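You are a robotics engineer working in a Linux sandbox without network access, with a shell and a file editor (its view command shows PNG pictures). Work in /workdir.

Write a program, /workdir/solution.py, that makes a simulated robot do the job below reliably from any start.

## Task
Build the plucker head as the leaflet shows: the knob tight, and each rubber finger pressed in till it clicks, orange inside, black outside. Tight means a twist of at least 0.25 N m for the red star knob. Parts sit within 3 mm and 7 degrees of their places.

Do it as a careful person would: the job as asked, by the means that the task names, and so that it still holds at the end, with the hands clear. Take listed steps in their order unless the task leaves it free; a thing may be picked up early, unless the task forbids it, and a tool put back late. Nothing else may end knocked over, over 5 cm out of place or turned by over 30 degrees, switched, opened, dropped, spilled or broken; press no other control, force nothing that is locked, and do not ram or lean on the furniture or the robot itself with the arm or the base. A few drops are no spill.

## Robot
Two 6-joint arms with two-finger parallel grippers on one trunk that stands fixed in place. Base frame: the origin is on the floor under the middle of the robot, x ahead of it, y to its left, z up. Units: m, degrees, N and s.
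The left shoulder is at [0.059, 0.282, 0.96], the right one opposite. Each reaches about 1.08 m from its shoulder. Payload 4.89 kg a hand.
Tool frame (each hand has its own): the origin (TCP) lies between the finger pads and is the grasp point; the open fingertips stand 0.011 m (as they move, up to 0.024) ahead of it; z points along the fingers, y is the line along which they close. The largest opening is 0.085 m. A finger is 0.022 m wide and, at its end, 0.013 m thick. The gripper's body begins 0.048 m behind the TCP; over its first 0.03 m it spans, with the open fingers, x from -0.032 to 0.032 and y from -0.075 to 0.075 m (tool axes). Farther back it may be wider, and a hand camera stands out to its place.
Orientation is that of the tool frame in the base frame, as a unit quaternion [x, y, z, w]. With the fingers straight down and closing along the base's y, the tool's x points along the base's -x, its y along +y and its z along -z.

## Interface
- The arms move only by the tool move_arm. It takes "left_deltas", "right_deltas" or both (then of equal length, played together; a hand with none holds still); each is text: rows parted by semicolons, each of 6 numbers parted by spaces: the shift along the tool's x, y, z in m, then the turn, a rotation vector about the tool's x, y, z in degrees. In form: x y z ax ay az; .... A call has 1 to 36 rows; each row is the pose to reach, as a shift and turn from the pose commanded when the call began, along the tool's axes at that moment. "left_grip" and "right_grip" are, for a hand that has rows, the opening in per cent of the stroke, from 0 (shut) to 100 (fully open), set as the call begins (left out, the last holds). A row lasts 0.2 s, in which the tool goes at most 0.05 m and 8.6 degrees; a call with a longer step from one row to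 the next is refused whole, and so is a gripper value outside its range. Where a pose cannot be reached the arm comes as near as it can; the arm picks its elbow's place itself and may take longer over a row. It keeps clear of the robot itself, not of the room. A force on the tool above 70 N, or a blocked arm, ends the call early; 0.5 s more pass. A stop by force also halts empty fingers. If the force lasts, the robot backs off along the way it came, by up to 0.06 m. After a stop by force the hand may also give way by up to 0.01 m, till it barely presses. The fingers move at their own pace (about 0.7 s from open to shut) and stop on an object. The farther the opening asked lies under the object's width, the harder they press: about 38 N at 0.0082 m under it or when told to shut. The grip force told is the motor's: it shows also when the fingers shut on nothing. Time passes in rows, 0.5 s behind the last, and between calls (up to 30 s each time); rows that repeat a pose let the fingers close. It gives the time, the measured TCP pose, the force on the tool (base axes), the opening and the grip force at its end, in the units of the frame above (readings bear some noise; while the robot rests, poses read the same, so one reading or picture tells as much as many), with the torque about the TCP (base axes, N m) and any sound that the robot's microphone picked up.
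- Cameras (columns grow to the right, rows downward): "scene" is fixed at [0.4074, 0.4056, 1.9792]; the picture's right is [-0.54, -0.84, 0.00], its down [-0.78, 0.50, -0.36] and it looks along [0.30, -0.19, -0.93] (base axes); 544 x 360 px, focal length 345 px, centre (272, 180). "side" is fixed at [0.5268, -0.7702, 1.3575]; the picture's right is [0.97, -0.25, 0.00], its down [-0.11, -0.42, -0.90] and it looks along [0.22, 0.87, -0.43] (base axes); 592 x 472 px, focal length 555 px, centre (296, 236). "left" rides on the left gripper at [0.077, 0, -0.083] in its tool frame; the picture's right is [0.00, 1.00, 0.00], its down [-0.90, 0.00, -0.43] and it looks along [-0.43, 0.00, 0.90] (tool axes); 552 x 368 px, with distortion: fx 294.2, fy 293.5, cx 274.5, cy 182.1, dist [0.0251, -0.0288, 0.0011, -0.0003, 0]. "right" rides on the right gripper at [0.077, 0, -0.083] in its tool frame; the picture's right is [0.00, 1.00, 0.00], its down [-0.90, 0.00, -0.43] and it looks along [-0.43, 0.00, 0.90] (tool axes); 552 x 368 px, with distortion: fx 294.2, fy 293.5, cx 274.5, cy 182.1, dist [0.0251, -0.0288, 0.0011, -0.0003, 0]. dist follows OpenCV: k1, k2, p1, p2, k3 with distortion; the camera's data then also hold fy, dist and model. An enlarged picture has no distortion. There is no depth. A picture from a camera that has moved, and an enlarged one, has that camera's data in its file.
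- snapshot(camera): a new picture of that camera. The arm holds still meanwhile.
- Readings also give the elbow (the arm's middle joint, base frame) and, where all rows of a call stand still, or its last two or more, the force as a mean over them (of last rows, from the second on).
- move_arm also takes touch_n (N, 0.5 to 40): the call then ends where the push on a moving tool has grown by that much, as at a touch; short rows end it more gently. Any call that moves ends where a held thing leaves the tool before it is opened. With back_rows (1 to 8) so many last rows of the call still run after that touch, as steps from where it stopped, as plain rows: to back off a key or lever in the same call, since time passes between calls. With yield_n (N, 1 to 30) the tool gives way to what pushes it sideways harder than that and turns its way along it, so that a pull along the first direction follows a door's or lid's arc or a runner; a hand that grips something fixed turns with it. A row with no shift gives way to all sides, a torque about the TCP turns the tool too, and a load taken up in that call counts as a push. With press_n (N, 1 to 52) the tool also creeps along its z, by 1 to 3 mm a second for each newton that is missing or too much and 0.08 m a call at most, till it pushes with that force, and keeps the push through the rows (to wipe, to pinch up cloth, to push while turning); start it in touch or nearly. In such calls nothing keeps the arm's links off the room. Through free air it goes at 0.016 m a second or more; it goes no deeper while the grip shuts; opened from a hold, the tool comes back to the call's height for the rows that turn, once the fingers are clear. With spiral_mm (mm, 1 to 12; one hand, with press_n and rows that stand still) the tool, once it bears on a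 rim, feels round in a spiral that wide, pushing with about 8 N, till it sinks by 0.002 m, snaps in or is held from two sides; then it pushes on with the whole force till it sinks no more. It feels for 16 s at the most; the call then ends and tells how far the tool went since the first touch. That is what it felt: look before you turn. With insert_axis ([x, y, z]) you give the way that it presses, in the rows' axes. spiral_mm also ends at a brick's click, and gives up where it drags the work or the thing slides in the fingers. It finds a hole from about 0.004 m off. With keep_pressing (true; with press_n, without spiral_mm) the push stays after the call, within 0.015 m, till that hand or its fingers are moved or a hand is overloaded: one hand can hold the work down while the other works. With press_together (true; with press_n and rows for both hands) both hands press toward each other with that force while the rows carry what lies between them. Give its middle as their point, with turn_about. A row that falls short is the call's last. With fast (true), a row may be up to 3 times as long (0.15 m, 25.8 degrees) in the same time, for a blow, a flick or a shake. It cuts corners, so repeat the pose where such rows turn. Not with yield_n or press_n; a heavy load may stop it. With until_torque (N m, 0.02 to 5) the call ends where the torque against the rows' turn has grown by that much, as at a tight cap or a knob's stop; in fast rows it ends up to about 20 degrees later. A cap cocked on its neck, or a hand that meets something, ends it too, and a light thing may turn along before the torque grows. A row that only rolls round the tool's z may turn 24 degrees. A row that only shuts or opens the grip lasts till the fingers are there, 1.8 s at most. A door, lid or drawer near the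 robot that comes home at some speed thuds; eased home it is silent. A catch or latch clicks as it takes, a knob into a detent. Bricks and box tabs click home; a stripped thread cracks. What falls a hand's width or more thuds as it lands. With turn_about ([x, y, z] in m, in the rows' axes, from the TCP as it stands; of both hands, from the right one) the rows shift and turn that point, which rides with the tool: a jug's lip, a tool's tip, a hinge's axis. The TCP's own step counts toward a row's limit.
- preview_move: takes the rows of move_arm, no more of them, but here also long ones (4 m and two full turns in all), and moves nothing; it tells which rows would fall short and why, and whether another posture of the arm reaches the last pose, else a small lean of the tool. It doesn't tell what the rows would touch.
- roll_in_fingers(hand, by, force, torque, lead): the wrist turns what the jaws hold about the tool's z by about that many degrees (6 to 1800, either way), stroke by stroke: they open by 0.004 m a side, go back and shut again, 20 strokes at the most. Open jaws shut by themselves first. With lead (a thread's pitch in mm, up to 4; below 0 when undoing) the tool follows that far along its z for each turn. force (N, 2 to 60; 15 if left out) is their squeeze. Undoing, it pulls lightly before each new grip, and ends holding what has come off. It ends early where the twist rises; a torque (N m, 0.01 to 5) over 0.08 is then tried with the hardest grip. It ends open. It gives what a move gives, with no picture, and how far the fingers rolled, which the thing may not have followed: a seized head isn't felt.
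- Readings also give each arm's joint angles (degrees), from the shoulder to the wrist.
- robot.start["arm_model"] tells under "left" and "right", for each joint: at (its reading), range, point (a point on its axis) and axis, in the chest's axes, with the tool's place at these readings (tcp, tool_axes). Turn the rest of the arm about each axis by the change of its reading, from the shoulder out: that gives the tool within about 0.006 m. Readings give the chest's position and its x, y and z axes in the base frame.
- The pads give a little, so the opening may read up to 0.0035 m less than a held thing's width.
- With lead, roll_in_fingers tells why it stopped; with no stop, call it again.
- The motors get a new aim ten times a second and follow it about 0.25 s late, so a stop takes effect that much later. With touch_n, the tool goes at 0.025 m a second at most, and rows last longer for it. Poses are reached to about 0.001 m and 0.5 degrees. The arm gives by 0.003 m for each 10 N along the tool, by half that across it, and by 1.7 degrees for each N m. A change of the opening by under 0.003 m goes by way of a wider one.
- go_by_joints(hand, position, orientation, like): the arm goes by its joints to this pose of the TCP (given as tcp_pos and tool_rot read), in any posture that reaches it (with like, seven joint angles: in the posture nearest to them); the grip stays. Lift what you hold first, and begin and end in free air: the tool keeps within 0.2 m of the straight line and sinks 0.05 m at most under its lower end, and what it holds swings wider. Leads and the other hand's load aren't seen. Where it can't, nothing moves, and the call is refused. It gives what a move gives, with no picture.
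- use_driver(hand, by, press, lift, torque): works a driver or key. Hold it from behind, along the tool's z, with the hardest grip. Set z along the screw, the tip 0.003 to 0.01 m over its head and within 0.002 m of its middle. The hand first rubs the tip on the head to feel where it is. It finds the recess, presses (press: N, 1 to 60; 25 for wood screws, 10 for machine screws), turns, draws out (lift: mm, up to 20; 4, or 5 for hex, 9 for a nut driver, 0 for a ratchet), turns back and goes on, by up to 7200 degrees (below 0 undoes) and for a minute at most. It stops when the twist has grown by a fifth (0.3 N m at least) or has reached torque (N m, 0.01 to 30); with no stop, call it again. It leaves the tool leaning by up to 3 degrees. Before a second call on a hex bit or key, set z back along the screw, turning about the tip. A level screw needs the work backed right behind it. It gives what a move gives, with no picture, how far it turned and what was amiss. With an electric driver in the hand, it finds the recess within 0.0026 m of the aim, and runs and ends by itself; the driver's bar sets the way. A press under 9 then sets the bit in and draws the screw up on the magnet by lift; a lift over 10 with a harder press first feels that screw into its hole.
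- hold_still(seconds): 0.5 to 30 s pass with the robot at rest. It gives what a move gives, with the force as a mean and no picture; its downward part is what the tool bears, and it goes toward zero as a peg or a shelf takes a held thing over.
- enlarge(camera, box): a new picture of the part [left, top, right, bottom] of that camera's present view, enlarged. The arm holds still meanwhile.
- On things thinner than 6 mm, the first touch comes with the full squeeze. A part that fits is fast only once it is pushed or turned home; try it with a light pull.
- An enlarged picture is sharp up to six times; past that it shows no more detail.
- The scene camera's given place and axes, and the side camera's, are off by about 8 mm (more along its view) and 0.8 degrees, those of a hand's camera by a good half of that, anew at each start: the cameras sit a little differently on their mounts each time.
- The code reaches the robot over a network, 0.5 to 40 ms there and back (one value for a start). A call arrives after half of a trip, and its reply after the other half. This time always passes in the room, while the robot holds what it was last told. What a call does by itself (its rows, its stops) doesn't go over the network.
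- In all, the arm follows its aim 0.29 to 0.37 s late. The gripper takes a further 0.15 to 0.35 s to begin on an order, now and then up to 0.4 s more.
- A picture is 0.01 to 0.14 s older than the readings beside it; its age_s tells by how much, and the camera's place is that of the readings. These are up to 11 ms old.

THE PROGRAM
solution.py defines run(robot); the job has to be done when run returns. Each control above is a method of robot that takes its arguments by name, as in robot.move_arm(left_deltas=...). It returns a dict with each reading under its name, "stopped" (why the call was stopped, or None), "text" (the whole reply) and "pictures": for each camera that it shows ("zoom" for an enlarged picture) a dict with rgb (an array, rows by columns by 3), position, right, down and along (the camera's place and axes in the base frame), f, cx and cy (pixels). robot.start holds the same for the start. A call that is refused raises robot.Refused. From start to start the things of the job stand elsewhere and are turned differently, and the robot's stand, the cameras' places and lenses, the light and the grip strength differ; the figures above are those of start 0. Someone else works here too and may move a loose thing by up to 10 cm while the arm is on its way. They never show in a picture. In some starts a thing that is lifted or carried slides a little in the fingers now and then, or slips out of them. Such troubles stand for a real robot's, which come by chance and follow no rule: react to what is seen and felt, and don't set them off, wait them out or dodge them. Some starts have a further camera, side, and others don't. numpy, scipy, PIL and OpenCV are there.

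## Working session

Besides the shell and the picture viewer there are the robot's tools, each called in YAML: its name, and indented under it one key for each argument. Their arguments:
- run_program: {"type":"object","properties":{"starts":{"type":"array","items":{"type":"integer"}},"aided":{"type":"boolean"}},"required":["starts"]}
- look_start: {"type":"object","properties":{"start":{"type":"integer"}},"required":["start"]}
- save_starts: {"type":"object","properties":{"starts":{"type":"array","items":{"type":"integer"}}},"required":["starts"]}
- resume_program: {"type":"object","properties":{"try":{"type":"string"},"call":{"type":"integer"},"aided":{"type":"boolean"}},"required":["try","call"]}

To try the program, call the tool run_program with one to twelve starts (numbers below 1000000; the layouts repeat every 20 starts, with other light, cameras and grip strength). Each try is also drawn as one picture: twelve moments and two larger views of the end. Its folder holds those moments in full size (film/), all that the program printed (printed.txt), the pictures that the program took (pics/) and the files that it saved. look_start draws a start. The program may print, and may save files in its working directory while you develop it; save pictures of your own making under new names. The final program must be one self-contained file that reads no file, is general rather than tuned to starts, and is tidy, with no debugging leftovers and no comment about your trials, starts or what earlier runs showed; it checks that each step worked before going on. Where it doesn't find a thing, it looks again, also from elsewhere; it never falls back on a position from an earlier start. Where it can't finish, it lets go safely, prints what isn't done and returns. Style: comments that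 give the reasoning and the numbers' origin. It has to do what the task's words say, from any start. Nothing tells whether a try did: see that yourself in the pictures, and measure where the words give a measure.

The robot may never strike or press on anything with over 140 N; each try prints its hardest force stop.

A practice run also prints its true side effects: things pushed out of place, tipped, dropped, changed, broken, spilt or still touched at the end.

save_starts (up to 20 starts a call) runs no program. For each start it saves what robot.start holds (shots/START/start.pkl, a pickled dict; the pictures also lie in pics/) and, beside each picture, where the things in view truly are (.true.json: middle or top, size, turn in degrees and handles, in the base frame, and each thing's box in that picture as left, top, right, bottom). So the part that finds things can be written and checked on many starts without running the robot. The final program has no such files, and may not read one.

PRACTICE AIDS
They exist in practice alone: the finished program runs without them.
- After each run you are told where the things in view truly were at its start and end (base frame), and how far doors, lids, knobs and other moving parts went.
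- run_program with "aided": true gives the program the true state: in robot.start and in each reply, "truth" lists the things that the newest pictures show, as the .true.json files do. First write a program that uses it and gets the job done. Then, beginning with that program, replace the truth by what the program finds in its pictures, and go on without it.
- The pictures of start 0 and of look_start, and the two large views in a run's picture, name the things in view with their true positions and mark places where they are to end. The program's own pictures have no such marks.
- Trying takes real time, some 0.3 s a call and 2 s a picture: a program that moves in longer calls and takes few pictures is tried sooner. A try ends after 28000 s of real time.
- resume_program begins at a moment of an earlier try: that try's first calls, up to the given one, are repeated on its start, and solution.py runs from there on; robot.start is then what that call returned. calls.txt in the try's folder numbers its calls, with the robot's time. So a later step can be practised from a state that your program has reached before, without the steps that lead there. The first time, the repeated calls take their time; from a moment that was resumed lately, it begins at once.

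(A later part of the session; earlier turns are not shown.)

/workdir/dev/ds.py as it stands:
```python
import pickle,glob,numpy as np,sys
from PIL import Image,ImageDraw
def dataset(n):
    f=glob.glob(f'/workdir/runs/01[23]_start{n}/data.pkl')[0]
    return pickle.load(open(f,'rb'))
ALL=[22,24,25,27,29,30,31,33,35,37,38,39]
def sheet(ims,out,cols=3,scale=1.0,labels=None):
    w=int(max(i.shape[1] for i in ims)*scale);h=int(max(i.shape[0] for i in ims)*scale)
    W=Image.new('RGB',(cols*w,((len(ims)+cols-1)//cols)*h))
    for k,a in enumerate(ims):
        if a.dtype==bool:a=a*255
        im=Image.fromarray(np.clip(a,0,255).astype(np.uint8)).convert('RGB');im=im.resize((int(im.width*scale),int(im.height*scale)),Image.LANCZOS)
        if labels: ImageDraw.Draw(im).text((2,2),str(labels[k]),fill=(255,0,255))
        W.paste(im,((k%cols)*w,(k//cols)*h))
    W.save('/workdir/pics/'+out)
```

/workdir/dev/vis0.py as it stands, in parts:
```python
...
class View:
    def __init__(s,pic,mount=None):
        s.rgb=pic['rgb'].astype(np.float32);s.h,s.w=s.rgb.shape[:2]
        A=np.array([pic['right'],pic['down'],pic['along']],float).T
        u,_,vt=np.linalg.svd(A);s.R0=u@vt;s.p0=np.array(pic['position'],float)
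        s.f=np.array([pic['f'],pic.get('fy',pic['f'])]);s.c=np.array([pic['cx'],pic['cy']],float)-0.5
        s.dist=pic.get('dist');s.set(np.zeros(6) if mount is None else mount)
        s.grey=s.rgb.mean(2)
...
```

View /workdir/pics/a.png

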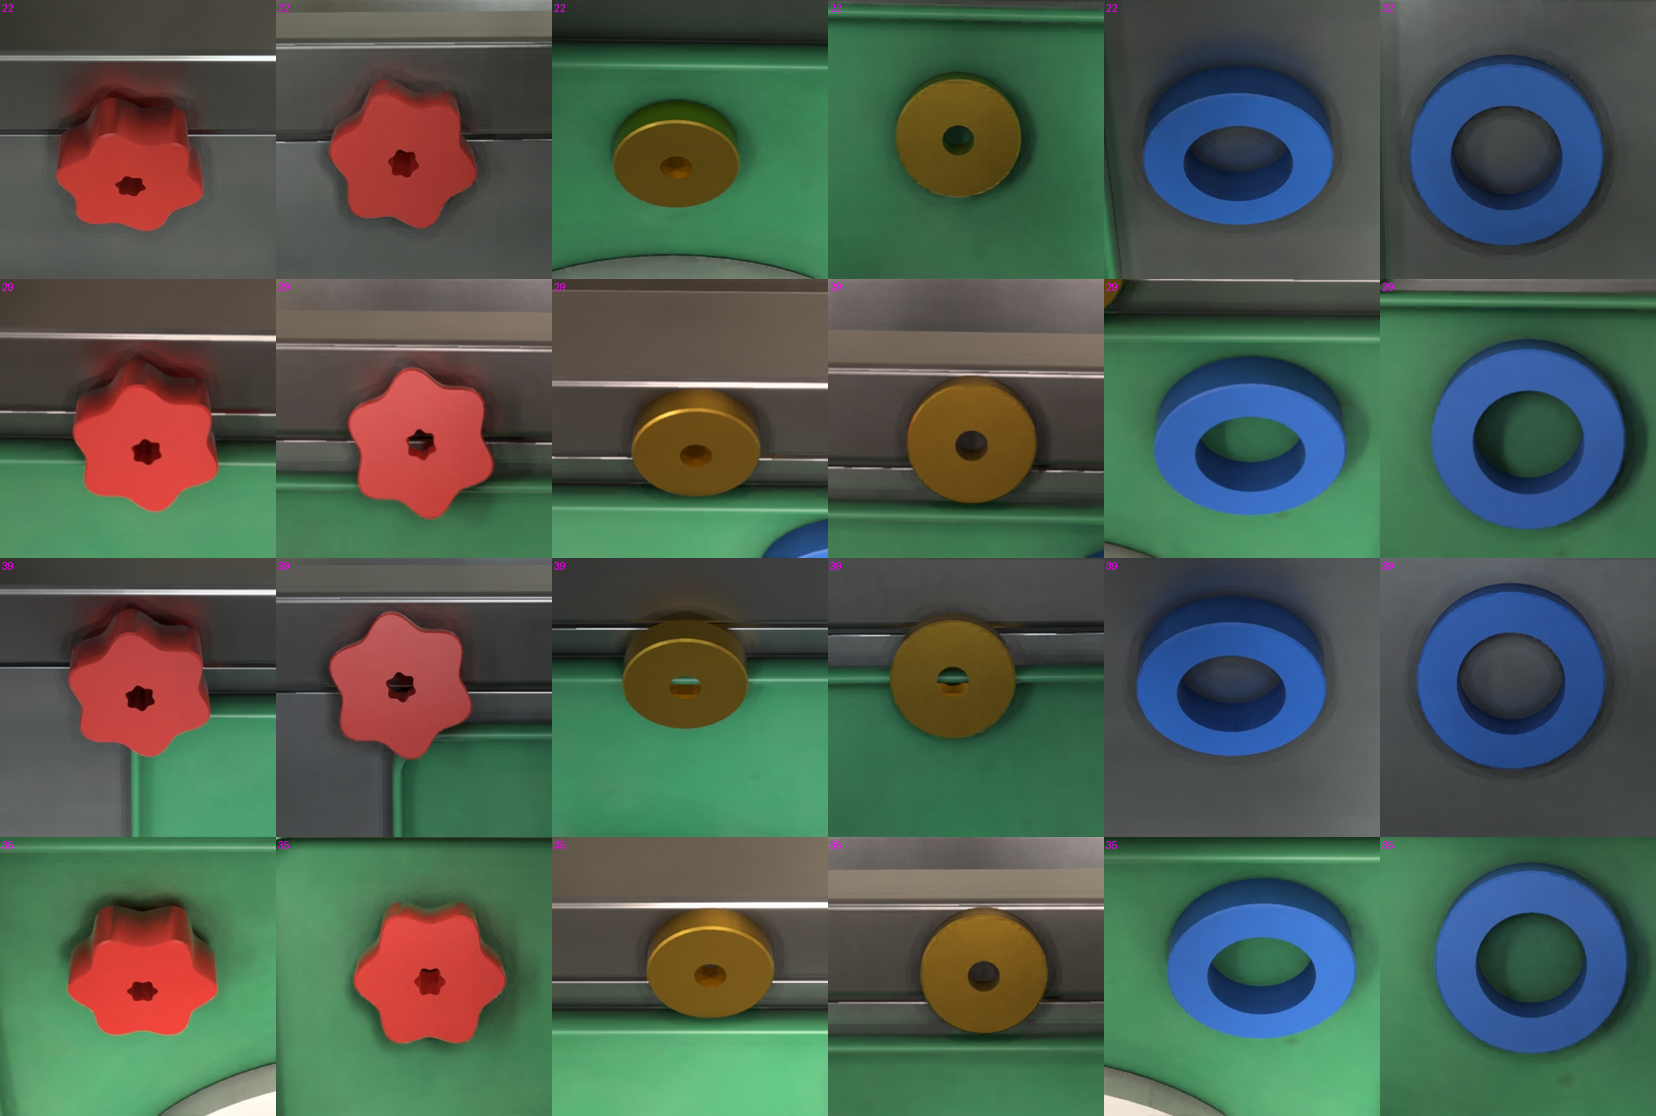

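View /workdir/pics/b.png

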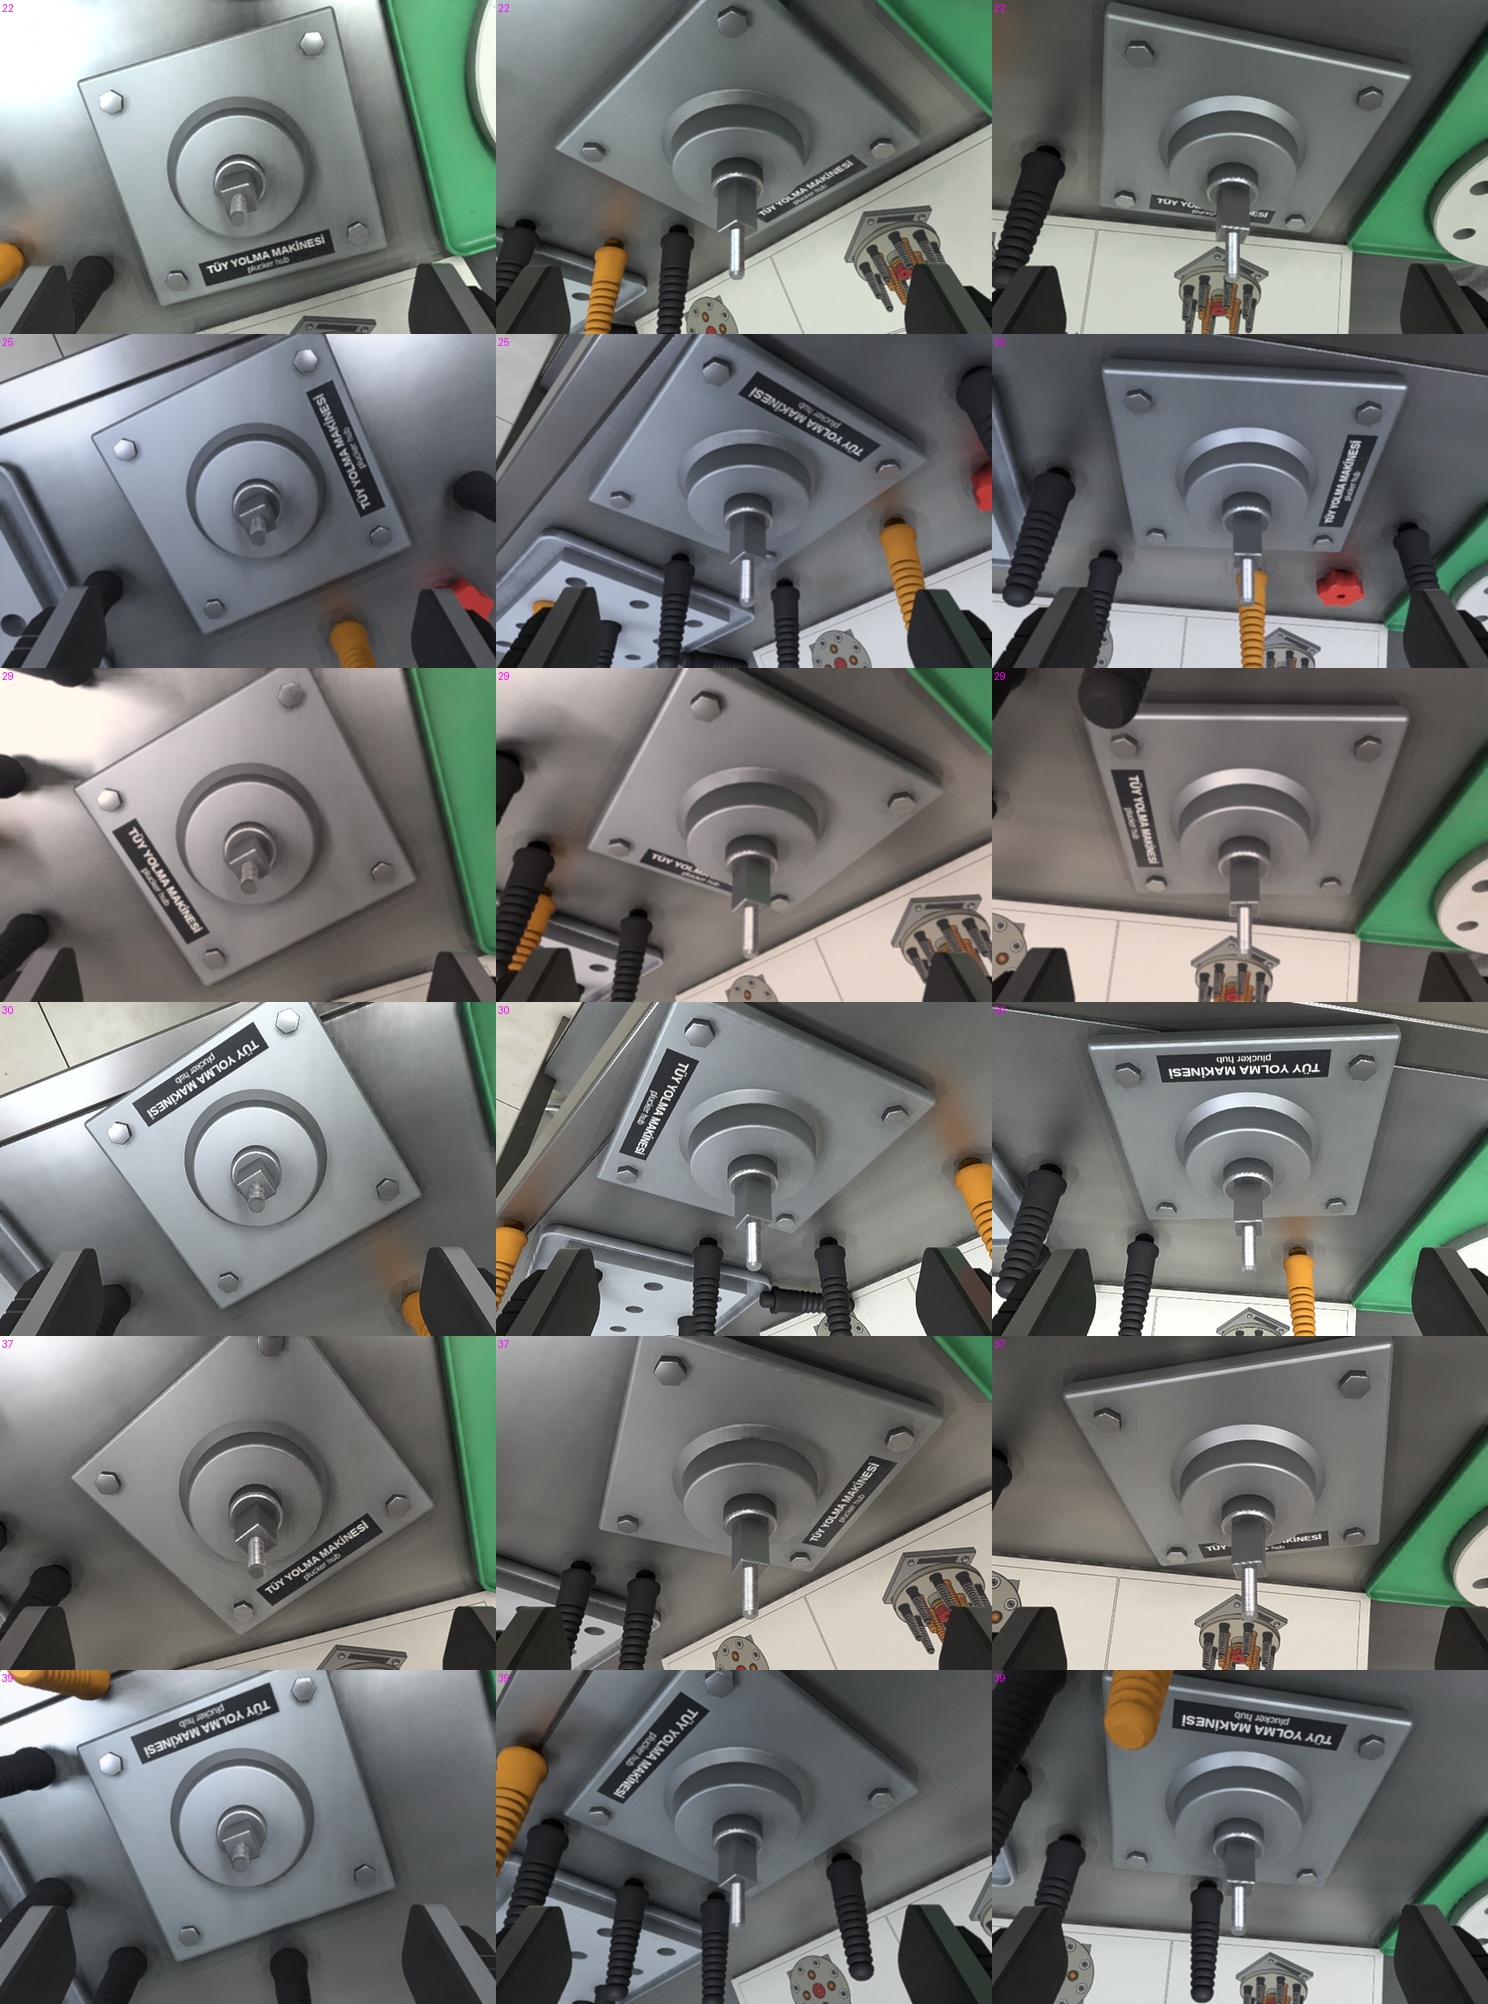

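```bash
mkdir -p /workdir/src; cd /workdir/src; cat > a_shapes.py <<'E'
"""Builds the plucker head in the leaflet's order: seal ring, plate, washer, knob, four orange
fingers in the inner holes, eight black fingers in the outer holes.

All measuring is done with the hand cameras, by fitting the outlines of the parts' known shapes to
edges in pictures from several sides. The plate's holes also serve as the calibration target.
Lengths are in m, angles in degrees unless they are rotation vectors.
"""
import cv2
import numpy as np
from scipy import ndimage, signal
from scipy.spatial.transform import Rotation

MM = 0.001
UP = np.array([0.0, 0.0, 1.0])
TABLE = 0.84                      # height of the bench top

# ---------------------------------------------------------------------------------------------
# Shapes, measured in calibrated close-up pictures. A part's origin is the middle of its
# underside and its z is its axis.
# ---------------------------------------------------------------------------------------------
FINGERS = ("orange", "black")
HEIGHT = dict(hub=101.5 * MM, ring=12 * MM, plate=14 * MM, washer=9 * MM, knob=21 * MM,
              orange=97 * MM, black=97 * MM)
RADIUS = dict(ring=27 * MM, plate=97 * MM, washer=18 * MM, knob=22 * MM)
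HUB_BASE = 12 * MM                # top of the hub's square base
HOLES = {                         # radius of the hole circle, bearings from the square hole's side
    "orange": (45.8 * MM, np.arange(4) * 90.0),
    "black": (76.7 * MM, np.arange(8) * 45.0 + 22.5)}
# Finger: (height, radius) along its side, and its sharp rims with the slopes of the faces' normals.
FINGER_SIDE = np.array([(13, 13.5), (15, 13.5)] + [(h, 11.3) for h in range(22, 41, 4)]
                       + [(h, 10.7 - (h - 44) * 0.056) for h in range(44, 91, 4)]) * MM
FINGER_RIMS = ((12 * MM, 13.5 * MM, -90, 0), (92 * MM, 8.2 * MM, 0, 30), (97 * MM, 5.5 * MM, 30, 90))


def unit(v):
    return v / np.maximum(np.linalg.norm(v, axis=-1, keepdims=True), 1e-12)


def turn(vector):
    return Rotation.from_rotvec(vector).as_matrix()


def about_z(degrees):
    return turn(UP * np.radians(degrees))


def angle_between(a, b):
    return np.degrees(np.arccos(np.clip(a @ b, -1, 1)))


def swing(a, b):
    """The shortest rotation that takes direction a to direction b."""
    return turn(unit(np.cross(a, b)) * np.radians(angle_between(a, b)))


def bearings(degrees):
    a = np.radians(degrees)
    return np.stack([np.cos(a), np.sin(a), 0 * a], -1)


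def circle(radius, z, count, middle=0.0, sign=1, lobes=0.0):
    """Points and in-plane normals of a level circle, with six lobes of that relative height."""
    a = np.arange(count) * 360.0 / count
    wave = np.radians(6 * a)[:, None]
    size = 1 + lobes * np.cos(wave)
    normals = unit(bearings(a) * size + bearings(a + 90) * 6 * lobes * np.sin(wave))
    return np.hstack([middle + radius * size * bearings(a) + z * UP, sign * normals])


def rectangle(middle, half, z, sign=1):
    """Points, 6 mm apart, and in-plane normals of a level rectangle."""
    rows = []
    for k in range(4):
        out, along = bearings(90.0 * k), bearings(90.0 * k + 90)
        length = half[1 - k % 2] - 4 * MM
        for s in np.linspace(-length, length, int(length / (3 * MM)) + 2):
            rows.append(np.r_[middle + out * half[k % 2] + along * s + z * UP, sign * out])
    return np.array(rows)


def hole_middles(colour):
    radius, angles = HOLES[colour]
    return radius * bearings(angles)


# Edges of the top faces. Normals point to the side where the part's own tone (View.tone) is lower.
EDGES = dict(
    ring=np.vstack([circle(27 * MM, 12 * MM, 48), circle(15.5 * MM, 12 * MM, 32, sign=-1)]),
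    washer=np.vstack([circle(18 * MM, 9 * MM, 48), circle(4.5 * MM, 9 * MM, 12, sign=-1)]),
    knob=np.vstack([circle(20 * MM, 21 * MM, 60, lobes=0.1),
                    circle(4 * MM, 21 * MM, 12, sign=-1, lobes=0.1)]),
    plate=np.vstack([circle(8.24 * MM, 14 * MM, 16, middle, -1)
                     for colour in FINGERS for middle in hole_middles(colour)]),
    hub=np.vstack([rectangle(np.array([0, -64 * MM, 0]), (45.3 * MM, 9 * MM), HUB_BASE, -1),  # label
                   rectangle(0.0, (79 * MM, 79 * MM), HUB_BASE),
                   circle(38 * MM, 35 * MM, 32)]))                                            # dome
REPEATS = dict(ring=1, washer=1, knob=60, plate=90, hub=360)   # turn after which a part looks the same


class Part:
    """A thing of the job and the best knowledge of its pose in the base frame."""

    def __init__(self, kind, p, R=np.eye(3)):
        self.kind, self.p, self.R = kind, np.array(p, float), np.array(R)

    def copy(self):
        return Part(self.kind, self.p, self.R)

    @property
    def axis(self):
        return self.R[:, 2]

    @property
    def tilt(self):
        return angle_between(self.axis, UP)

    @property
    def middle(self):
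        return self.at(HEIGHT[self.kind] / 2)

    def at(self, height):
        return self.p + np.multiply.outer(height, self.axis)

    def outline(self, eye):
        """Edge points as seen from the eye, each with its normal across the line of sight."""
        eye = (eye - self.p) @ self.R
        if self.kind in FINGERS:
            edges = finger_silhouette(eye)
        else:
            edges = EDGES[self.kind]
        points, normals = edges[:, :3], edges[:, 3:6]
        tangents = edges[:, 6:] if self.kind in FINGERS else np.cross(UP, normals)
        across = unit(np.cross(tangents, eye - points))
        across *= np.sign((across * normals).sum(1))[:, None]
        return self.p + points @ self.R.T, across @ self.R.T


def finger_silhouette(eye):
    """Points, normals and tangents of a finger's silhouette, all in its own frame."""
    facing = np.degrees(np.arctan2(eye[1], eye[0]))
    rows = []
    for height, radius in FINGER_SIDE:
        if np.hypot(*eye[:2]) > 2 * radius:
            graze = np.degrees(np.arccos(radius / np.hypot(*eye[:2])))
            for out in bearings(facing + np.array([graze, -graze])):
                rows.append(np.r_[radius * out + height * UP, out, UP])
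    out = bearings(facing + np.arange(0, 360, 18.0))
    for height, radius, *slopes in FINGER_RIMS:
        points = radius * out + height * UP
        below, above = (np.cos(s) * out + np.sin(s) * UP for s in np.radians(slopes))
        # A rim is part of the silhouette where just one of its two faces is turned to the eye.
        shown = ((eye - points) * below).sum(1) * ((eye - points) * above).sum(1) < 0
        rows.extend(np.hstack([points, below + above, np.cross(UP, out)])[shown])
    return np.array(rows).reshape(-1, 9)


def fingertip(opening):
    """How far the jaws' tips stand ahead of the TCP: they swing on links 57 mm long."""
    swung = np.sqrt(57.15 ** 2 - (opening / MM / 2 - 5) ** 2) - 43.1
    return (11 + swung * 13 / 14) * MM


def hand_boxes(opening):
    """The hand as boxes [low corner, high corner] in the tool frame; the first six are the jaws."""
    w, tip = opening / MM / 2, fingertip(opening) / MM
    boxes = []
    for x, y0, y1, z0, z1 in ((11, w, w + 13, tip - 37, tip),            # pad
                              (19, w + 1, w + 31, tip - 58, tip - 35),   # knuckle
                              (19, w + 15, 75, -90, -30)):               # outer link
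        boxes += [[(-x, y0, z0), (x, y1, z1)], [(-x, -y1, z0), (x, -y0, z1)]]
    boxes += [[(-32, -45, -100), (32, 45, -48)], [(-38, -38, -200), (38, 38, -90)],    # body
              [(-55, -25, -115), (-30, 25, -80)], [(30, -15, -112), (96, 15, -80)],    # plug, camera
              [(-58, -58, -320), (58, 58, -185)]]                                      # wrist
    return np.array(boxes) * MM


E
cat > b_vision.py <<'E'
# ---------------------------------------------------------------------------------------------
# Pictures
# ---------------------------------------------------------------------------------------------
# Middle and half width of each colour's hue; brass and orange overlap and are told apart by shape.
HUES = dict(ring=(215, 20), knob=(0, 14), washer=(44, 18), orange=(34, 14))
CORNERS = np.array([(i, j, k) for i in (0, 1) for j in (0, 1) for k in (0, 1)])


def ramp(values, low, high):
    return np.clip((values - low) / (high - low), 0, 1).astype(np.float32)


def blur(image, sigma):
    return cv2.GaussianBlur(image, (0, 0), sigma)


class View:
    """An undistorted picture from a hand camera.

    error is that camera's mounting error (shift and rotation vector in the tool frame). All views
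    of a camera share the array, so a calibration also corrects the pictures taken before it."""

    def __init__(self, picture, tcp, tool, opening, error):
        self.rgb = picture["rgb"].astype(np.float32)
        self.tool, self.error = tool, error
        self.told_eye = np.array(picture["position"], float)
        self.told_axes = Rotation.from_matrix(
            np.array([picture["right"], picture["down"], picture["along"]]).T).as_matrix()
        self.f = picture["f"]
        self.centre = np.array([picture["cx"], picture["cy"]]) - 0.5    # pixel middles are whole numbers
        self.images = {}
        self.clear = np.ones(self.rgb.shape[:2], np.float32)            # 0 where the jaws hide the scene
        margin = np.array([[-2 * MM], [2 * MM]])
        for box in hand_boxes(opening)[:6]:
            self.blank(self.clear, tcp + (box + margin)[CORNERS, range(3)] @ tool.T)

    @property
    def eye(self):
        return self.told_eye + self.tool @ self.error[:3]

    def to_camera(self, points):
        return (points - self.eye) @ turn(self.tool @ self.error[3:]) @ self.told_axes

    def project(self, points):
        seen = self.to_camera(points)
        return seen[..., :2] / np.maximum(seen[..., 2:], 10 * MM) * self.f + self.centre

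    def sample(self, image, points):
        """The image's values at a 2-D array of points; 0 outside the picture."""
        pixels = np.clip(self.project(points), -9, 9999).astype(np.float32)
        return cv2.remap(image, pixels, None, cv2.INTER_LINEAR)

    def blank(self, image, points):
        cv2.fillConvexPoly(image, cv2.convexHull(np.rint(self.project(points)).astype(np.int32)), 0)

    def flatten(self, image, grid, z):
        """The image as it falls on the level plane z, with the grid's cells as pixels."""
        origin, dx, dy = self.to_camera(np.array([grid.point(i, j, z) for i, j in ((0, 0), (1, 0), (0, 1))]))
        lens = np.array([[self.f, 0, self.centre[0]], [0, self.f, self.centre[1]], [0, 0, 1]])
        warp = lens @ np.array([dy - origin, dx - origin, origin]).T
        flat = cv2.warpPerspective(image, warp, grid.shape[::-1], flags=cv2.INTER_LINEAR | cv2.WARP_INVERSE_MAP)
        rows, columns = np.ogrid[:grid.shape[0], :grid.shape[1]]
        return flat * (warp[2, 0] * columns + warp[2, 1] * rows + warp[2, 2] > 0)     # not behind the camera

    def tone(self, kind):
        """An image in which that kind of part is brighter than what lies round it."""
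        if kind not in self.images:
            r, g, b = cv2.split(self.rgb)
            if kind in ("black", "hub"):      # logarithmic, so that edges count alike in shade and glare
                self.images[kind] = np.log((r + g + b) / 3 + 10) * (-80 if kind == "black" else 80)
            else:
                self.images[kind] = dict(ring=b - (r + g) / 2, knob=r - (g + b) / 2, washer=r - b, orange=r - b,
                                         plate=(r + b) / 2)[kind]
        return self.images[kind]

    def likeness(self, kind):
        """From 0 to 1: how well each pixel has that kind of part's colour."""
        if ("like", kind) not in self.images:
            hue, saturation, value = cv2.split(cv2.cvtColor(blur(self.rgb, 0.7) / 255, cv2.COLOR_RGB2HSV))
            if kind == "black":
                # Black rubber has 0.2 to 0.6 of the brightness of the steel round it. A closing wider
                # than a finger at the height of the bench gives that background.
                width = int(50 * MM * self.f / (self.eye[2] - TABLE)) | 1
                background = cv2.morphologyEx(value, cv2.MORPH_CLOSE, np.ones((width, width), np.uint8))
                background = np.minimum(background, 1.2 * np.median(value[self.clear > 0]))
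                like = ramp(value / (background + 1e-3), 0.8, 0.6) * ramp(saturation, 0.55, 0.4)
            else:
                middle, half = HUES[kind]
                like = ramp(np.abs((hue - middle + 180) % 360 - 180), half, half - 5) * ramp(saturation, 0.3, 0.45)
            self.images["like", kind] = like
        return self.images["like", kind]

    def edges(self, part, span):
        """For the part's outline points in clear sight: the points, their normals, and how far
        along each the nearest strong edge lies (NaN if none within the span)."""
        points, normals = part.outline(self.eye)
        if len(points):
            shown = self.sample(self.clear, points[:, None])[:, 0] > 0.99
            points, normals = points[shown], normals[shown]
        if not len(points):
            return points, normals, np.zeros(0)
        pixel = np.linalg.norm(part.middle - self.eye) / self.f
        span = max(span, 2 * pixel)
        sigma = max(1.0, span / pixel / 8)
        reach = int(span / pixel + 3 * sigma) + 1
        steps = np.arange(-reach, reach + 1)
        lines = points[:, None] + normals[:, None] * (steps * pixel)[:, None]
        profile = self.sample(self.tone(part.kind), lines)
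        # Scaled so that a sharp step gives its own height, in grey levels.
        fall = -2.5 * sigma * ndimage.gaussian_filter1d(profile, sigma, axis=1, order=1, mode="nearest")
        usable = ndimage.minimum_filter1d(self.sample(self.clear, lines), int(4 * sigma) | 1, axis=1) > 0.99
        peak = usable & (fall > 5) & (fall == ndimage.maximum_filter1d(fall, 3, axis=1))
        merit = peak * fall * np.clip(1.2 - (steps * pixel / span) ** 2, 0, 1)
        rows, best = np.arange(len(points)), np.clip(merit.argmax(1), 1, len(steps) - 2)
        before, top, after = (fall[rows, best + k] for k in (-1, 0, 1))
        offsets = steps[best] + 0.5 * (before - after) / np.minimum(before - 2 * top + after, -1e-6)
        return points, normals, np.where(merit[rows, best] > 0, offsets * pixel, np.nan)


def fit(part, views, first_span, slack, frame=np.eye(3), error=None):
    """Moves the part till its outline lies on the edges in the views; returns the share that does.

    slack tells how far the pose may be off, along (mm) and about (degrees) the frame's axes. If the
    views' camera error is given, it is fitted too."""
    slack = np.r_[np.array(slack[:3]) * MM, np.radians(slack[3:])]
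    if error is not None:
        slack = np.r_[slack, [4 * MM] * 3, [np.radians(0.5)] * 3]       # the mounts' stated tolerance
    moved = np.zeros(len(slack))
    for span in np.r_[first_span, np.geomspace(first_span, 1 * MM, 6), 1 * MM]:
        slopes, offsets = [], []
        pivot = part.middle
        for view in views:
            points, normals, found = view.edges(part, span)
            columns = [normals @ frame, np.cross(points - pivot, normals) @ frame]
            if error is not None:
                columns += [-normals @ view.tool, -np.cross(points - view.eye, normals) @ view.tool]
            slopes.append(np.hstack(columns)[np.isfinite(found)])
            offsets.append(found[np.isfinite(found)])
        slopes, offsets = np.vstack(slopes), np.concatenate(offsets)
        step = np.zeros(len(slack))
        for scale in span * np.array([1, 0.5, 0.3, 0.25]):              # reweighting drops stray edges
            weights = 1 / (scale ** 2 + (offsets - slopes @ step) ** 2) / 4     # neighbours share their errors
            step = np.linalg.solve(slopes.T * weights @ slopes + np.diag(slack ** -2),
                                   slopes.T * weights @ offsets - moved * slack ** -2)
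        moved += step
        spin = turn(frame @ step[3:6])
        part.p, part.R = pivot + frame @ step[:3] + spin @ (part.p - pivot), spin @ part.R
        if error is not None:
            error += step[6:]
    return agreement(part, views)


def agreement(part, views):
    """The share of the part's outline that lies within 0.8 mm, or else one pixel, of an edge."""
    hits = []
    for view in views:
        near = max(0.8 * MM, np.linalg.norm(part.middle - view.eye) / view.f)
        hits.extend(np.abs(view.edges(part, 2 * near)[2]) < near)
    return np.sum(hits) / (len(hits) + 5)


class Grid:
    """Square cells over the part of the bench that the arms reach."""
    cell = 2.5 * MM
    corner = np.array([0.52, -0.75])
    shape = (224, 640)

    def point(self, i, j, z):
        return np.r_[self.corner + self.cell * np.array([i, j]), z]


GRID = Grid()


def candidates(kind, views, floor, count=4):
    """The likeliest poses of a flat part whose underside is at the height floor, best first.

    Edge directions, as complex numbers on the plane of the part's top face, are averaged over the
    views and correlated with its outline at every turn."""
    edges = EDGES[kind]
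    edges = edges[edges[:, 2] == edges[0, 2]]
    z = floor + edges[0, 2]
    field, seen = 0, 0
    for view in views:
        image = 100 * view.likeness(kind) if kind in HUES else view.tone(kind)
        pixels_per_cell = GRID.cell * view.f / (view.eye[2] - z)
        flat = blur(view.flatten(blur(image, pixels_per_cell / 3), GRID, z), 0.7)
        clear = cv2.erode(view.flatten(view.clear, GRID, z), np.ones((5, 5)))
        down_x, down_y = np.gradient(-flat)
        field = field + clear * (down_x + 1j * down_y) / np.hypot(np.hypot(down_x, down_y), 4)
        seen = seen + clear
    field = field / (seen + 0.5)
    half = int(np.linalg.norm(edges[:, :2], axis=1).max() / GRID.cell) + 1
    scores = []
    yaws = np.arange(0, REPEATS[kind], 10 if kind == "knob" else 3)
    for yaw in yaws:
        points, normals = edges[:, :3] @ about_z(yaw).T, edges[:, 3:] @ about_z(yaw).T
        kernel = np.zeros((2 * half + 1,) * 2, np.complex64)
        np.add.at(kernel, tuple(half - np.rint(points[:, :2].T / GRID.cell).astype(int)),
                  normals[:, 0] - 1j * normals[:, 1])
        scores.append(signal.fftconvolve(field, kernel, "same").real.astype(np.float32) / len(edges))
    best, best_yaw = np.max(scores, 0), yaws[np.argmax(scores, 0)]
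    peaks = np.argwhere((best == ndimage.maximum_filter(best, 15)) & (best > 0.2))
    peaks = sorted(peaks, key=lambda cell: -best[tuple(cell)])[:count]
    print(kind, [round(float(best[i, j]), 2) for i, j in peaks])  #DEV
    return [Part(kind, GRID.point(i, j, floor), about_z(best_yaw[i, j])) for i, j in peaks]


E
cat > ../dev/h.py <<'E'
import sys;sys.path.insert(0,'/workdir/dev')
from ds import *
import glob
src=''.join(open(f).read() for f in sorted(glob.glob('/workdir/src/[a-z]_*.py')))
open('/tmp/all.py','w').write(src);exec(compile(src,'/tmp/all.py','exec'))
np.set_printoptions(precision=2,suppress=True,linewidth=200)
def undist(pic):
    if 'dist' not in pic: return pic
    K=np.array([[pic['f'],0,pic['cx']-.5],[0,pic['fy'],pic['cy']-.5],[0,0,1]]);K2=K.copy();K2[1,1]=pic['f']
    m1,m2=cv2.initUndistortRectifyMap(K,np.array(pic['dist'],float),None,K2,pic['rgb'].shape[1::-1],cv2.CV_32FC1)
    q=dict(pic);q['rgb']=cv2.remap(pic['rgb'],m1,m2,cv2.INTER_CUBIC,borderMode=cv2.BORDER_REPLICATE);return q
def views(n):
    o,T=dataset(n);err=dict(left=np.zeros(6),right=np.zeros(6));V={}
    for tag,side,pic,p,R in o:
        v=View(undist(pic),p,R,0.085,err[side]);v.side=side;V.setdefault(tag,[]).append(v)
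    return V,T,err
NAME=dict(hub='hub',ring='ring',plate='plate',washer='washer',knob='knob',orange='orange',black='black')
def tr(T,k): return [t for t in T if NAME[k] in t['name']]
def overlay(v,parts,span=None,scale=1):
    im=(255*(v.rgb/255)**0.75*(0.6+0.4*v.clear[...,None])).astype(np.uint8).copy()
    im=cv2.resize(im,None,fx=scale,fy=scale)
    for p in parts:
        P,N,d=v.edges(p,span or 0.0016)
        for u,x in zip(v.project(P),d):
            c=(0,255,0) if abs(x)<0.0008 else (255,0,255)
            cv2.circle(im,tuple(np.rint(((u+.5)*scale-.5)*16).astype(int)),16,c,-1,cv2.LINE_AA,4)
    return im
def yaw(p): return np.degrees(np.arctan2(p.R[1,0],p.R[0,0]))
E
cd ../dev; cat > t1.py <<'E'
from h import *
import time
cal={}
ims=[]
for n in ALL:
    V,T,err=views(n);S=[v for v in V['survey'] if v.side=='left'];t0=time.time()
    c=candidates('plate',S,TABLE+.004);p=c[0];t=tr(T,'plate')[0]
    print(n,'plate init',(p.p-t['centre'])[:2]*1e3,(yaw(p)-t['yaw']+45)%90-45)
    q=fit(p,V['plate'],8*MM,(5,5,5,.3,.3,3),error=err['left'])
    print('   fit',round(q,2),(p.middle+[0,0,.008]-t['centre'])*1e3,round((yaw(p)-t['yaw']+45)%90-45,2),round(p.tilt,2),err['left'][:3]*1e3,np.degrees(err['left'][3:]))
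    pl=p.copy();q=fit(pl,V['rplate'],10*MM,(.1,.1,.1,.01,.01,.01),error=err['right']);print('   right',round(q,2),err['right'][:3]*1e3,np.degrees(err['right'][3:]))
    cal[n]=err
    c=candidates('hub',S,TABLE);p=c[0];t=tr(T,'hub')[0];i=(p.p-t['centre'])[:2]*1e3
    q=fit(p,V['hub'],4*MM,(5,5,5,.05,.05,3));print('   hub',i,round(q,2),(p.middle-t['centre'])*1e3,round(p.p[2]*1e3,1),round((yaw(p)-t['yaw']+180)%360-180,2))
    if n in(22,29): ims+=[overlay(v,[p]) for v in V['hub']]
    for k in('ring','washer','knob'):
        c=candidates(k,S,TABLE+.002);p=c[0];t=tr(T,k)[0];i=(p.p-t['centre'])[:2]*1e3
        q=fit(p,V[k],5*MM,(5,5,5,8,8,15));print('  ',k,i,round(q,2),(p.middle-t['centre'])*1e3,round(p.p[2]*1e3,1),round(p.tilt,1),t['tilt'])
        if n in(29,39): ims+=[overlay(V[k][0],[p])]
pickle.dump(cal,open('cal.pkl','wb'))
sheet(ims,'a.png',3)
E
python3 t1.py
```

```text
plate [0.84, 0.32, 0.31, 0.31]
22 plate init [ 1.5 -5.5] -1.0
   fit 0.98 [ 0.29 -0.59 -0.19] -0.29 0.11 [0.9  0.81 3.95] [-0.61 -0.03 -0.06]
   right 0.97 [-2.62  4.04 10.98] [ 0.5  -0.32 -0.15]
hub [0.71, 0.42, 0.41, 0.37]
   hub [ 1.5 -1.5] 0.69 [ 1.03 -0.27  1.16] 841.4 0.17
ring [0.64]
   ring [-1. -3.] 0.97 [ 0.25  0.15 -0.81] 839.2 0.6 0
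washer [0.79, 0.54, 0.53, 0.4]
   washer [-0.5 -1. ] 0.87 [ 0.4  -0.29 -0.76] 842.7 0.5 0
knob [0.61, 0.27]
   knob [ 0.5 -2. ] 0.67 [-1.04 -1.04  1.26] 840.8 6.0 0
plate [0.62, 0.37, 0.32, 0.31]
24 plate init [-7.  -2.5] 1.0
   fit 0.99 [0.48 0.81 0.22] 0.18 0.03 [-1.37 -0.96 -4.81] [-0.51  0.    0.1 ]
   right 0.97 [ 3.06 -4.22  1.21] [-0.36 -0.06 -0.52]
hub [0.63, 0.43, 0.42, 0.32]
   hub [ 3.  -0.5] 0.75 [0.87 0.95 1.57] 841.8 0.06
ring [0.77]
   ring [ 0.5 -2.5] 0.97 [ 0.49  0.64 -0.47] 843.5 0.5 0
washer [0.63, 0.52, 0.44, 0.4]
   washer [1. 1.] 0.93 [ 0.18  0.79 -0.16] 839.3 0.7 0
knob [0.66, 0.29, 0.29]
   knob [-0.5  0.5] 0.62 [-0.09  1.38 -0.48] 844.1 6.5 4
plate [0.7, 0.28, 0.27, 0.26]
25 plate init [-2.  0.] 1.0
   fit 0.98 [0.77 0.21 0.15] -0.24 0.18 [ 6.32 -1.79 -6.07] [ 0.33 -0.62 -0.02]
   right 0.97 [ 4.93 -1.7  -4.18] [ 0.15 -0.15  0.15]
hub [0.71, 0.41, 0.39, 0.38]
   hub [ 3.5 -0.5] 0.64 [ 1.15 -0.16  1.87] 842.1 -0.27
ring [0.62]
   ring [ 0.  -2.5] 0.97 [0.46 0.49 0.04] 840.0 0.6 0
washer [0.73, 0.41, 0.41, 0.41]
   washer [-1.  1.] 0.93 [0.45 0.65 0.23] 839.7 0.6 0
knob [0.49, 0.26]
   knob [-4.5  1. ] 0.66 [0.13 1.22 1.1 ] 840.7 6.4 0
plate [0.83, 0.34, 0.31, 0.31]
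27 plate init [ -4.5 -10. ] 1.0
   fit 0.99 [-0.56  0.85  0.34] -0.07 0.04 [-1.01  8.41 -0.39] [-0.4  -0.09  0.41]
   right 0.84 [0.06 2.58 2.08] [ 0.01 -0.15 -0.44]
hub [0.72, 0.44, 0.34, 0.33]
   hub [ 0. -0.] 0.63 [0.22 0.55 1.76] 842.0 0.28
ring [0.81]
   ring [-2. -0.] 0.97 [-0.5   0.81 -0.56] 843.4 0.5 0
washer [0.73, 0.48, 0.44, 0.39]
   washer [-0.5 -2. ] 0.9 [-0.42  0.69 -0.42] 839.1 0.6 0
knob [0.7, 0.2]
   knob [-2.  2.] 0.66 [-1.64  1.29  0.46] 844.0 6.0 0
plate [0.65, 0.29, 0.28, 0.28]
29 plate init [10.5  2.5] 1.0
   fit 0.98 [ 0.82 -0.49 -0.02] -0.28 0.06 [ 2.66 -1.3   8.27] [ 0.16 -0.16 -0.35]
   right 0.97 [-1.08  1.89  4.43] [-0.34  0.02  0.25]
hub [0.63, 0.42, 0.42, 0.4]
   hub [ 2.  -1.5] 0.65 [ 1.34 -0.24  1.89] 842.1 -0.16
ring [0.82]
   ring [ 0.5 -2.5] 0.96 [ 0.78 -0.31 -0.88] 843.1 0.3 0
washer [0.74, 0.41, 0.35, 0.29]
   washer [0.5 0.5] 0.92 [ 1.09 -0.68 -0.68] 838.8 0.3 0
knob [0.62, 0.21]
   knob [-3.  0.] 0.65 [-0.42 -0.19 -1.21] 841.3 6.0 14
plate [0.82, 0.3, 0.3, 0.3]
30 plate init [-4.5  5. ] 1.0
   fit 0.99 [-0.18 -0.17 -0.27] 0.05 0.15 [ 1.36 -2.53 -3.32] [ 0.13 -0.22  0.38]
   right 0.98 [ 4.86  1.44 -2.19] [-0.02  0.35 -0.21]
hub [0.78, 0.46, 0.38, 0.37]
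   hub [ 1. -0.] 0.74 [0.41 0.31 1.14] 841.4 0.23
ring [0.64]
   ring [-3.5 -1.5] 0.97 [ 0.09 -0.21 -1.35] 838.6 0.4 0
washer [0.74, 0.53, 0.48, 0.36]
   washer [ 0. -1.] 0.92 [ 0.   -0.6  -0.53] 839.0 0.6 0
knob [0.7, 0.22]
   knob [-2.  -0.5] 0.63 [-1.48 -0.04  0.01] 843.6 6.2 0
plate [0.79, 0.32, 0.3, 0.3]
31 plate init [ 3.  -2.5] 1.0
   fit 0.98 [-0.51 -0.29  0.63] -0.35 0.12 [ 3.96 -2.6  -2.64] [-0.35 -0.04  0.07]
   right 0.97 [-0.62  3.84  5.74] [0.25 0.06 0.18]
hub [0.51, 0.4, 0.39, 0.37]
   hub [ 2.  -0.5] 0.65 [-0.01 -0.54  2.01] 842.3 -0.34
ring [0.78]
   ring [ 0.5 -2.5] 0.97 [-0.52 -0.28  0.15] 844.1 0.6 0
washer [0.61, 0.51, 0.49, 0.37]
   washer [-4.5 -4.5] 0.95 [-0.56 -0.02  0.33] 839.8 0.5 0
knob [0.57, 0.21, 0.2]
   knob [-4.5 -1. ] 0.67 [-0.25 -0.36 -1.63] 840.9 6.9 14
plate [0.81, 0.33, 0.33, 0.33]
33 plate init [ 5.5 -1.5] 0.0
   fit 0.98 [ 1.   -0.68  0.32] 0.27 0.16 [1.05 0.51 4.99] [-0.05 -0.03 -0.18]
   right 0.97 [-7.27 -4.75  5.52] [-0.49  0.68 -0.28]
hub [0.52, 0.4, 0.38, 0.33]
   hub [ 3.5 -0.5] 0.66 [ 0.85 -0.88  1.78] 842.0 0.13
ring [0.8]
   ring [ 0.  -1.5] 0.97 [ 0.57 -1.06  0.07] 844.1 0.8 0
washer [0.79, 0.49, 0.47, 0.38]
   washer [ 1.  -1.5] 0.86 [ 0.97 -1.14  0.3 ] 843.8 0.8 0
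knob [0.61]
   knob [-1.  -1.5] 0.71 [-0.08 -1.91  0.23] 839.8 5.0 0
plate [0.84, 0.33, 0.33, 0.32]
35 plate init [-2.  5.] 1.0
   fit 0.99 [ 0.88 -0.76  0.1 ] 0.23 0.12 [-5.01 -2.72  1.18] [0.32 0.09 0.01]
   right 0.97 [-3.74  1.62 -4.58] [ 0.06  0.41 -0.39]
hub [0.67, 0.38, 0.33, 0.31]
   hub [3.5 1. ] 0.73 [ 1.98 -0.51  1.7 ] 841.9 0.16
ring [0.78]
   ring [-2.  -2.5] 0.97 [ 0.97 -0.65 -0.39] 843.6 0.5 0
washer [0.69, 0.48, 0.41, 0.38]
   washer [0.5 0. ] 0.93 [ 0.69 -0.23 -0.32] 839.2 0.4 0
knob [0.69]
   knob [ 0.5 -0.5] 0.69 [-0.34 -0.32 -0.02] 843.5 5.8 0
plate [0.5, 0.29, 0.28, 0.28]
37 plate init [4.5 5. ] -1.0
   fit 0.98 [0.37 0.17 0.06] -0.36 0.15 [-4.55 -2.08 13.09] [ 0.05 -0.11  0.  ]
   right 0.98 [-4.02 -0.76 10.29] [0.34 0.55 0.3 ]
hub [0.54, 0.36, 0.31, 0.3]
   hub [2.5 0.5] 0.82 [0.09 1.01 1.74] 842.0 -0.04
ring [0.75]
   ring [-3.5 -1.5] 0.97 [-0.38 -0.25 -0.57] 843.4 0.7 0
washer [0.53, 0.45, 0.38, 0.36]
   washer [-8. -7.] 0.91 [ 0.29  0.52 -1.16] 838.3 0.2 0
knob [0.65, 0.3, 0.28, 0.25]
   knob [-3.   1.5] 0.64 [-0.82  0.19 -1.9 ] 842.6 2.8 4
plate [0.85, 0.35, 0.33, 0.33]
38 plate init [0.5 2.5] 1.0
   fit 0.98 [-0.27 -0.48 -0.66] 0.08 0.08 [ 1.69 -2.29  2.56] [-0.18 -0.12  0.23]
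   right 0.97 [-1.87 -1.2   1.73] [-0.25  0.03  0.26]
hub [0.71, 0.43, 0.39, 0.39]
   hub [3. 0.] 0.7 [ 0.34 -0.3   0.91] 841.2 0.25
ring [0.81]
   ring [-2.  -2.5] 0.97 [-0.32 -0.55 -1.38] 842.6 0.5 0
washer [0.7, 0.5, 0.38, 0.37]
   washer [ 0.5 -0.5] 0.91 [-0.2  -0.47 -1.05] 838.5 0.5 0
knob [0.61, 0.24]
   knob [-3.  -0.5] 0.66 [-1.84 -0.42 -0.79] 838.8 6.6 0
plate [0.77, 0.31, 0.29, 0.28]
39 plate init [-14.5  -5. ] 1.0
   fit 0.99 [-1.12 -0.47 -0.34] 0.13 0.15 [-2.19  1.83 -0.15] [-0.34 -0.88 -0.07]
   right 0.97 [ 1.59 -3.39  9.3 ] [ 0.03  0.45 -0.45]
hub [0.77, 0.41, 0.37, 0.36]
   hub [0.5 0. ] 0.71 [-0.44 -0.26  0.89] 841.1 0.44
ring [0.7]
   ring [-4.  -3.5] 0.97 [-1.35 -0.19 -1.18] 838.8 0.7 0
washer [0.87, 0.47, 0.47, 0.37]
   washer [-0.5 -1. ] 0.91 [-0.39 -0.13 -1.59] 842.9 0.5 0
knob [0.66]
   knob [-2.5 -0.5] 0.63 [-1.59 -0.13 -1.59] 840.9 4.9 13
```

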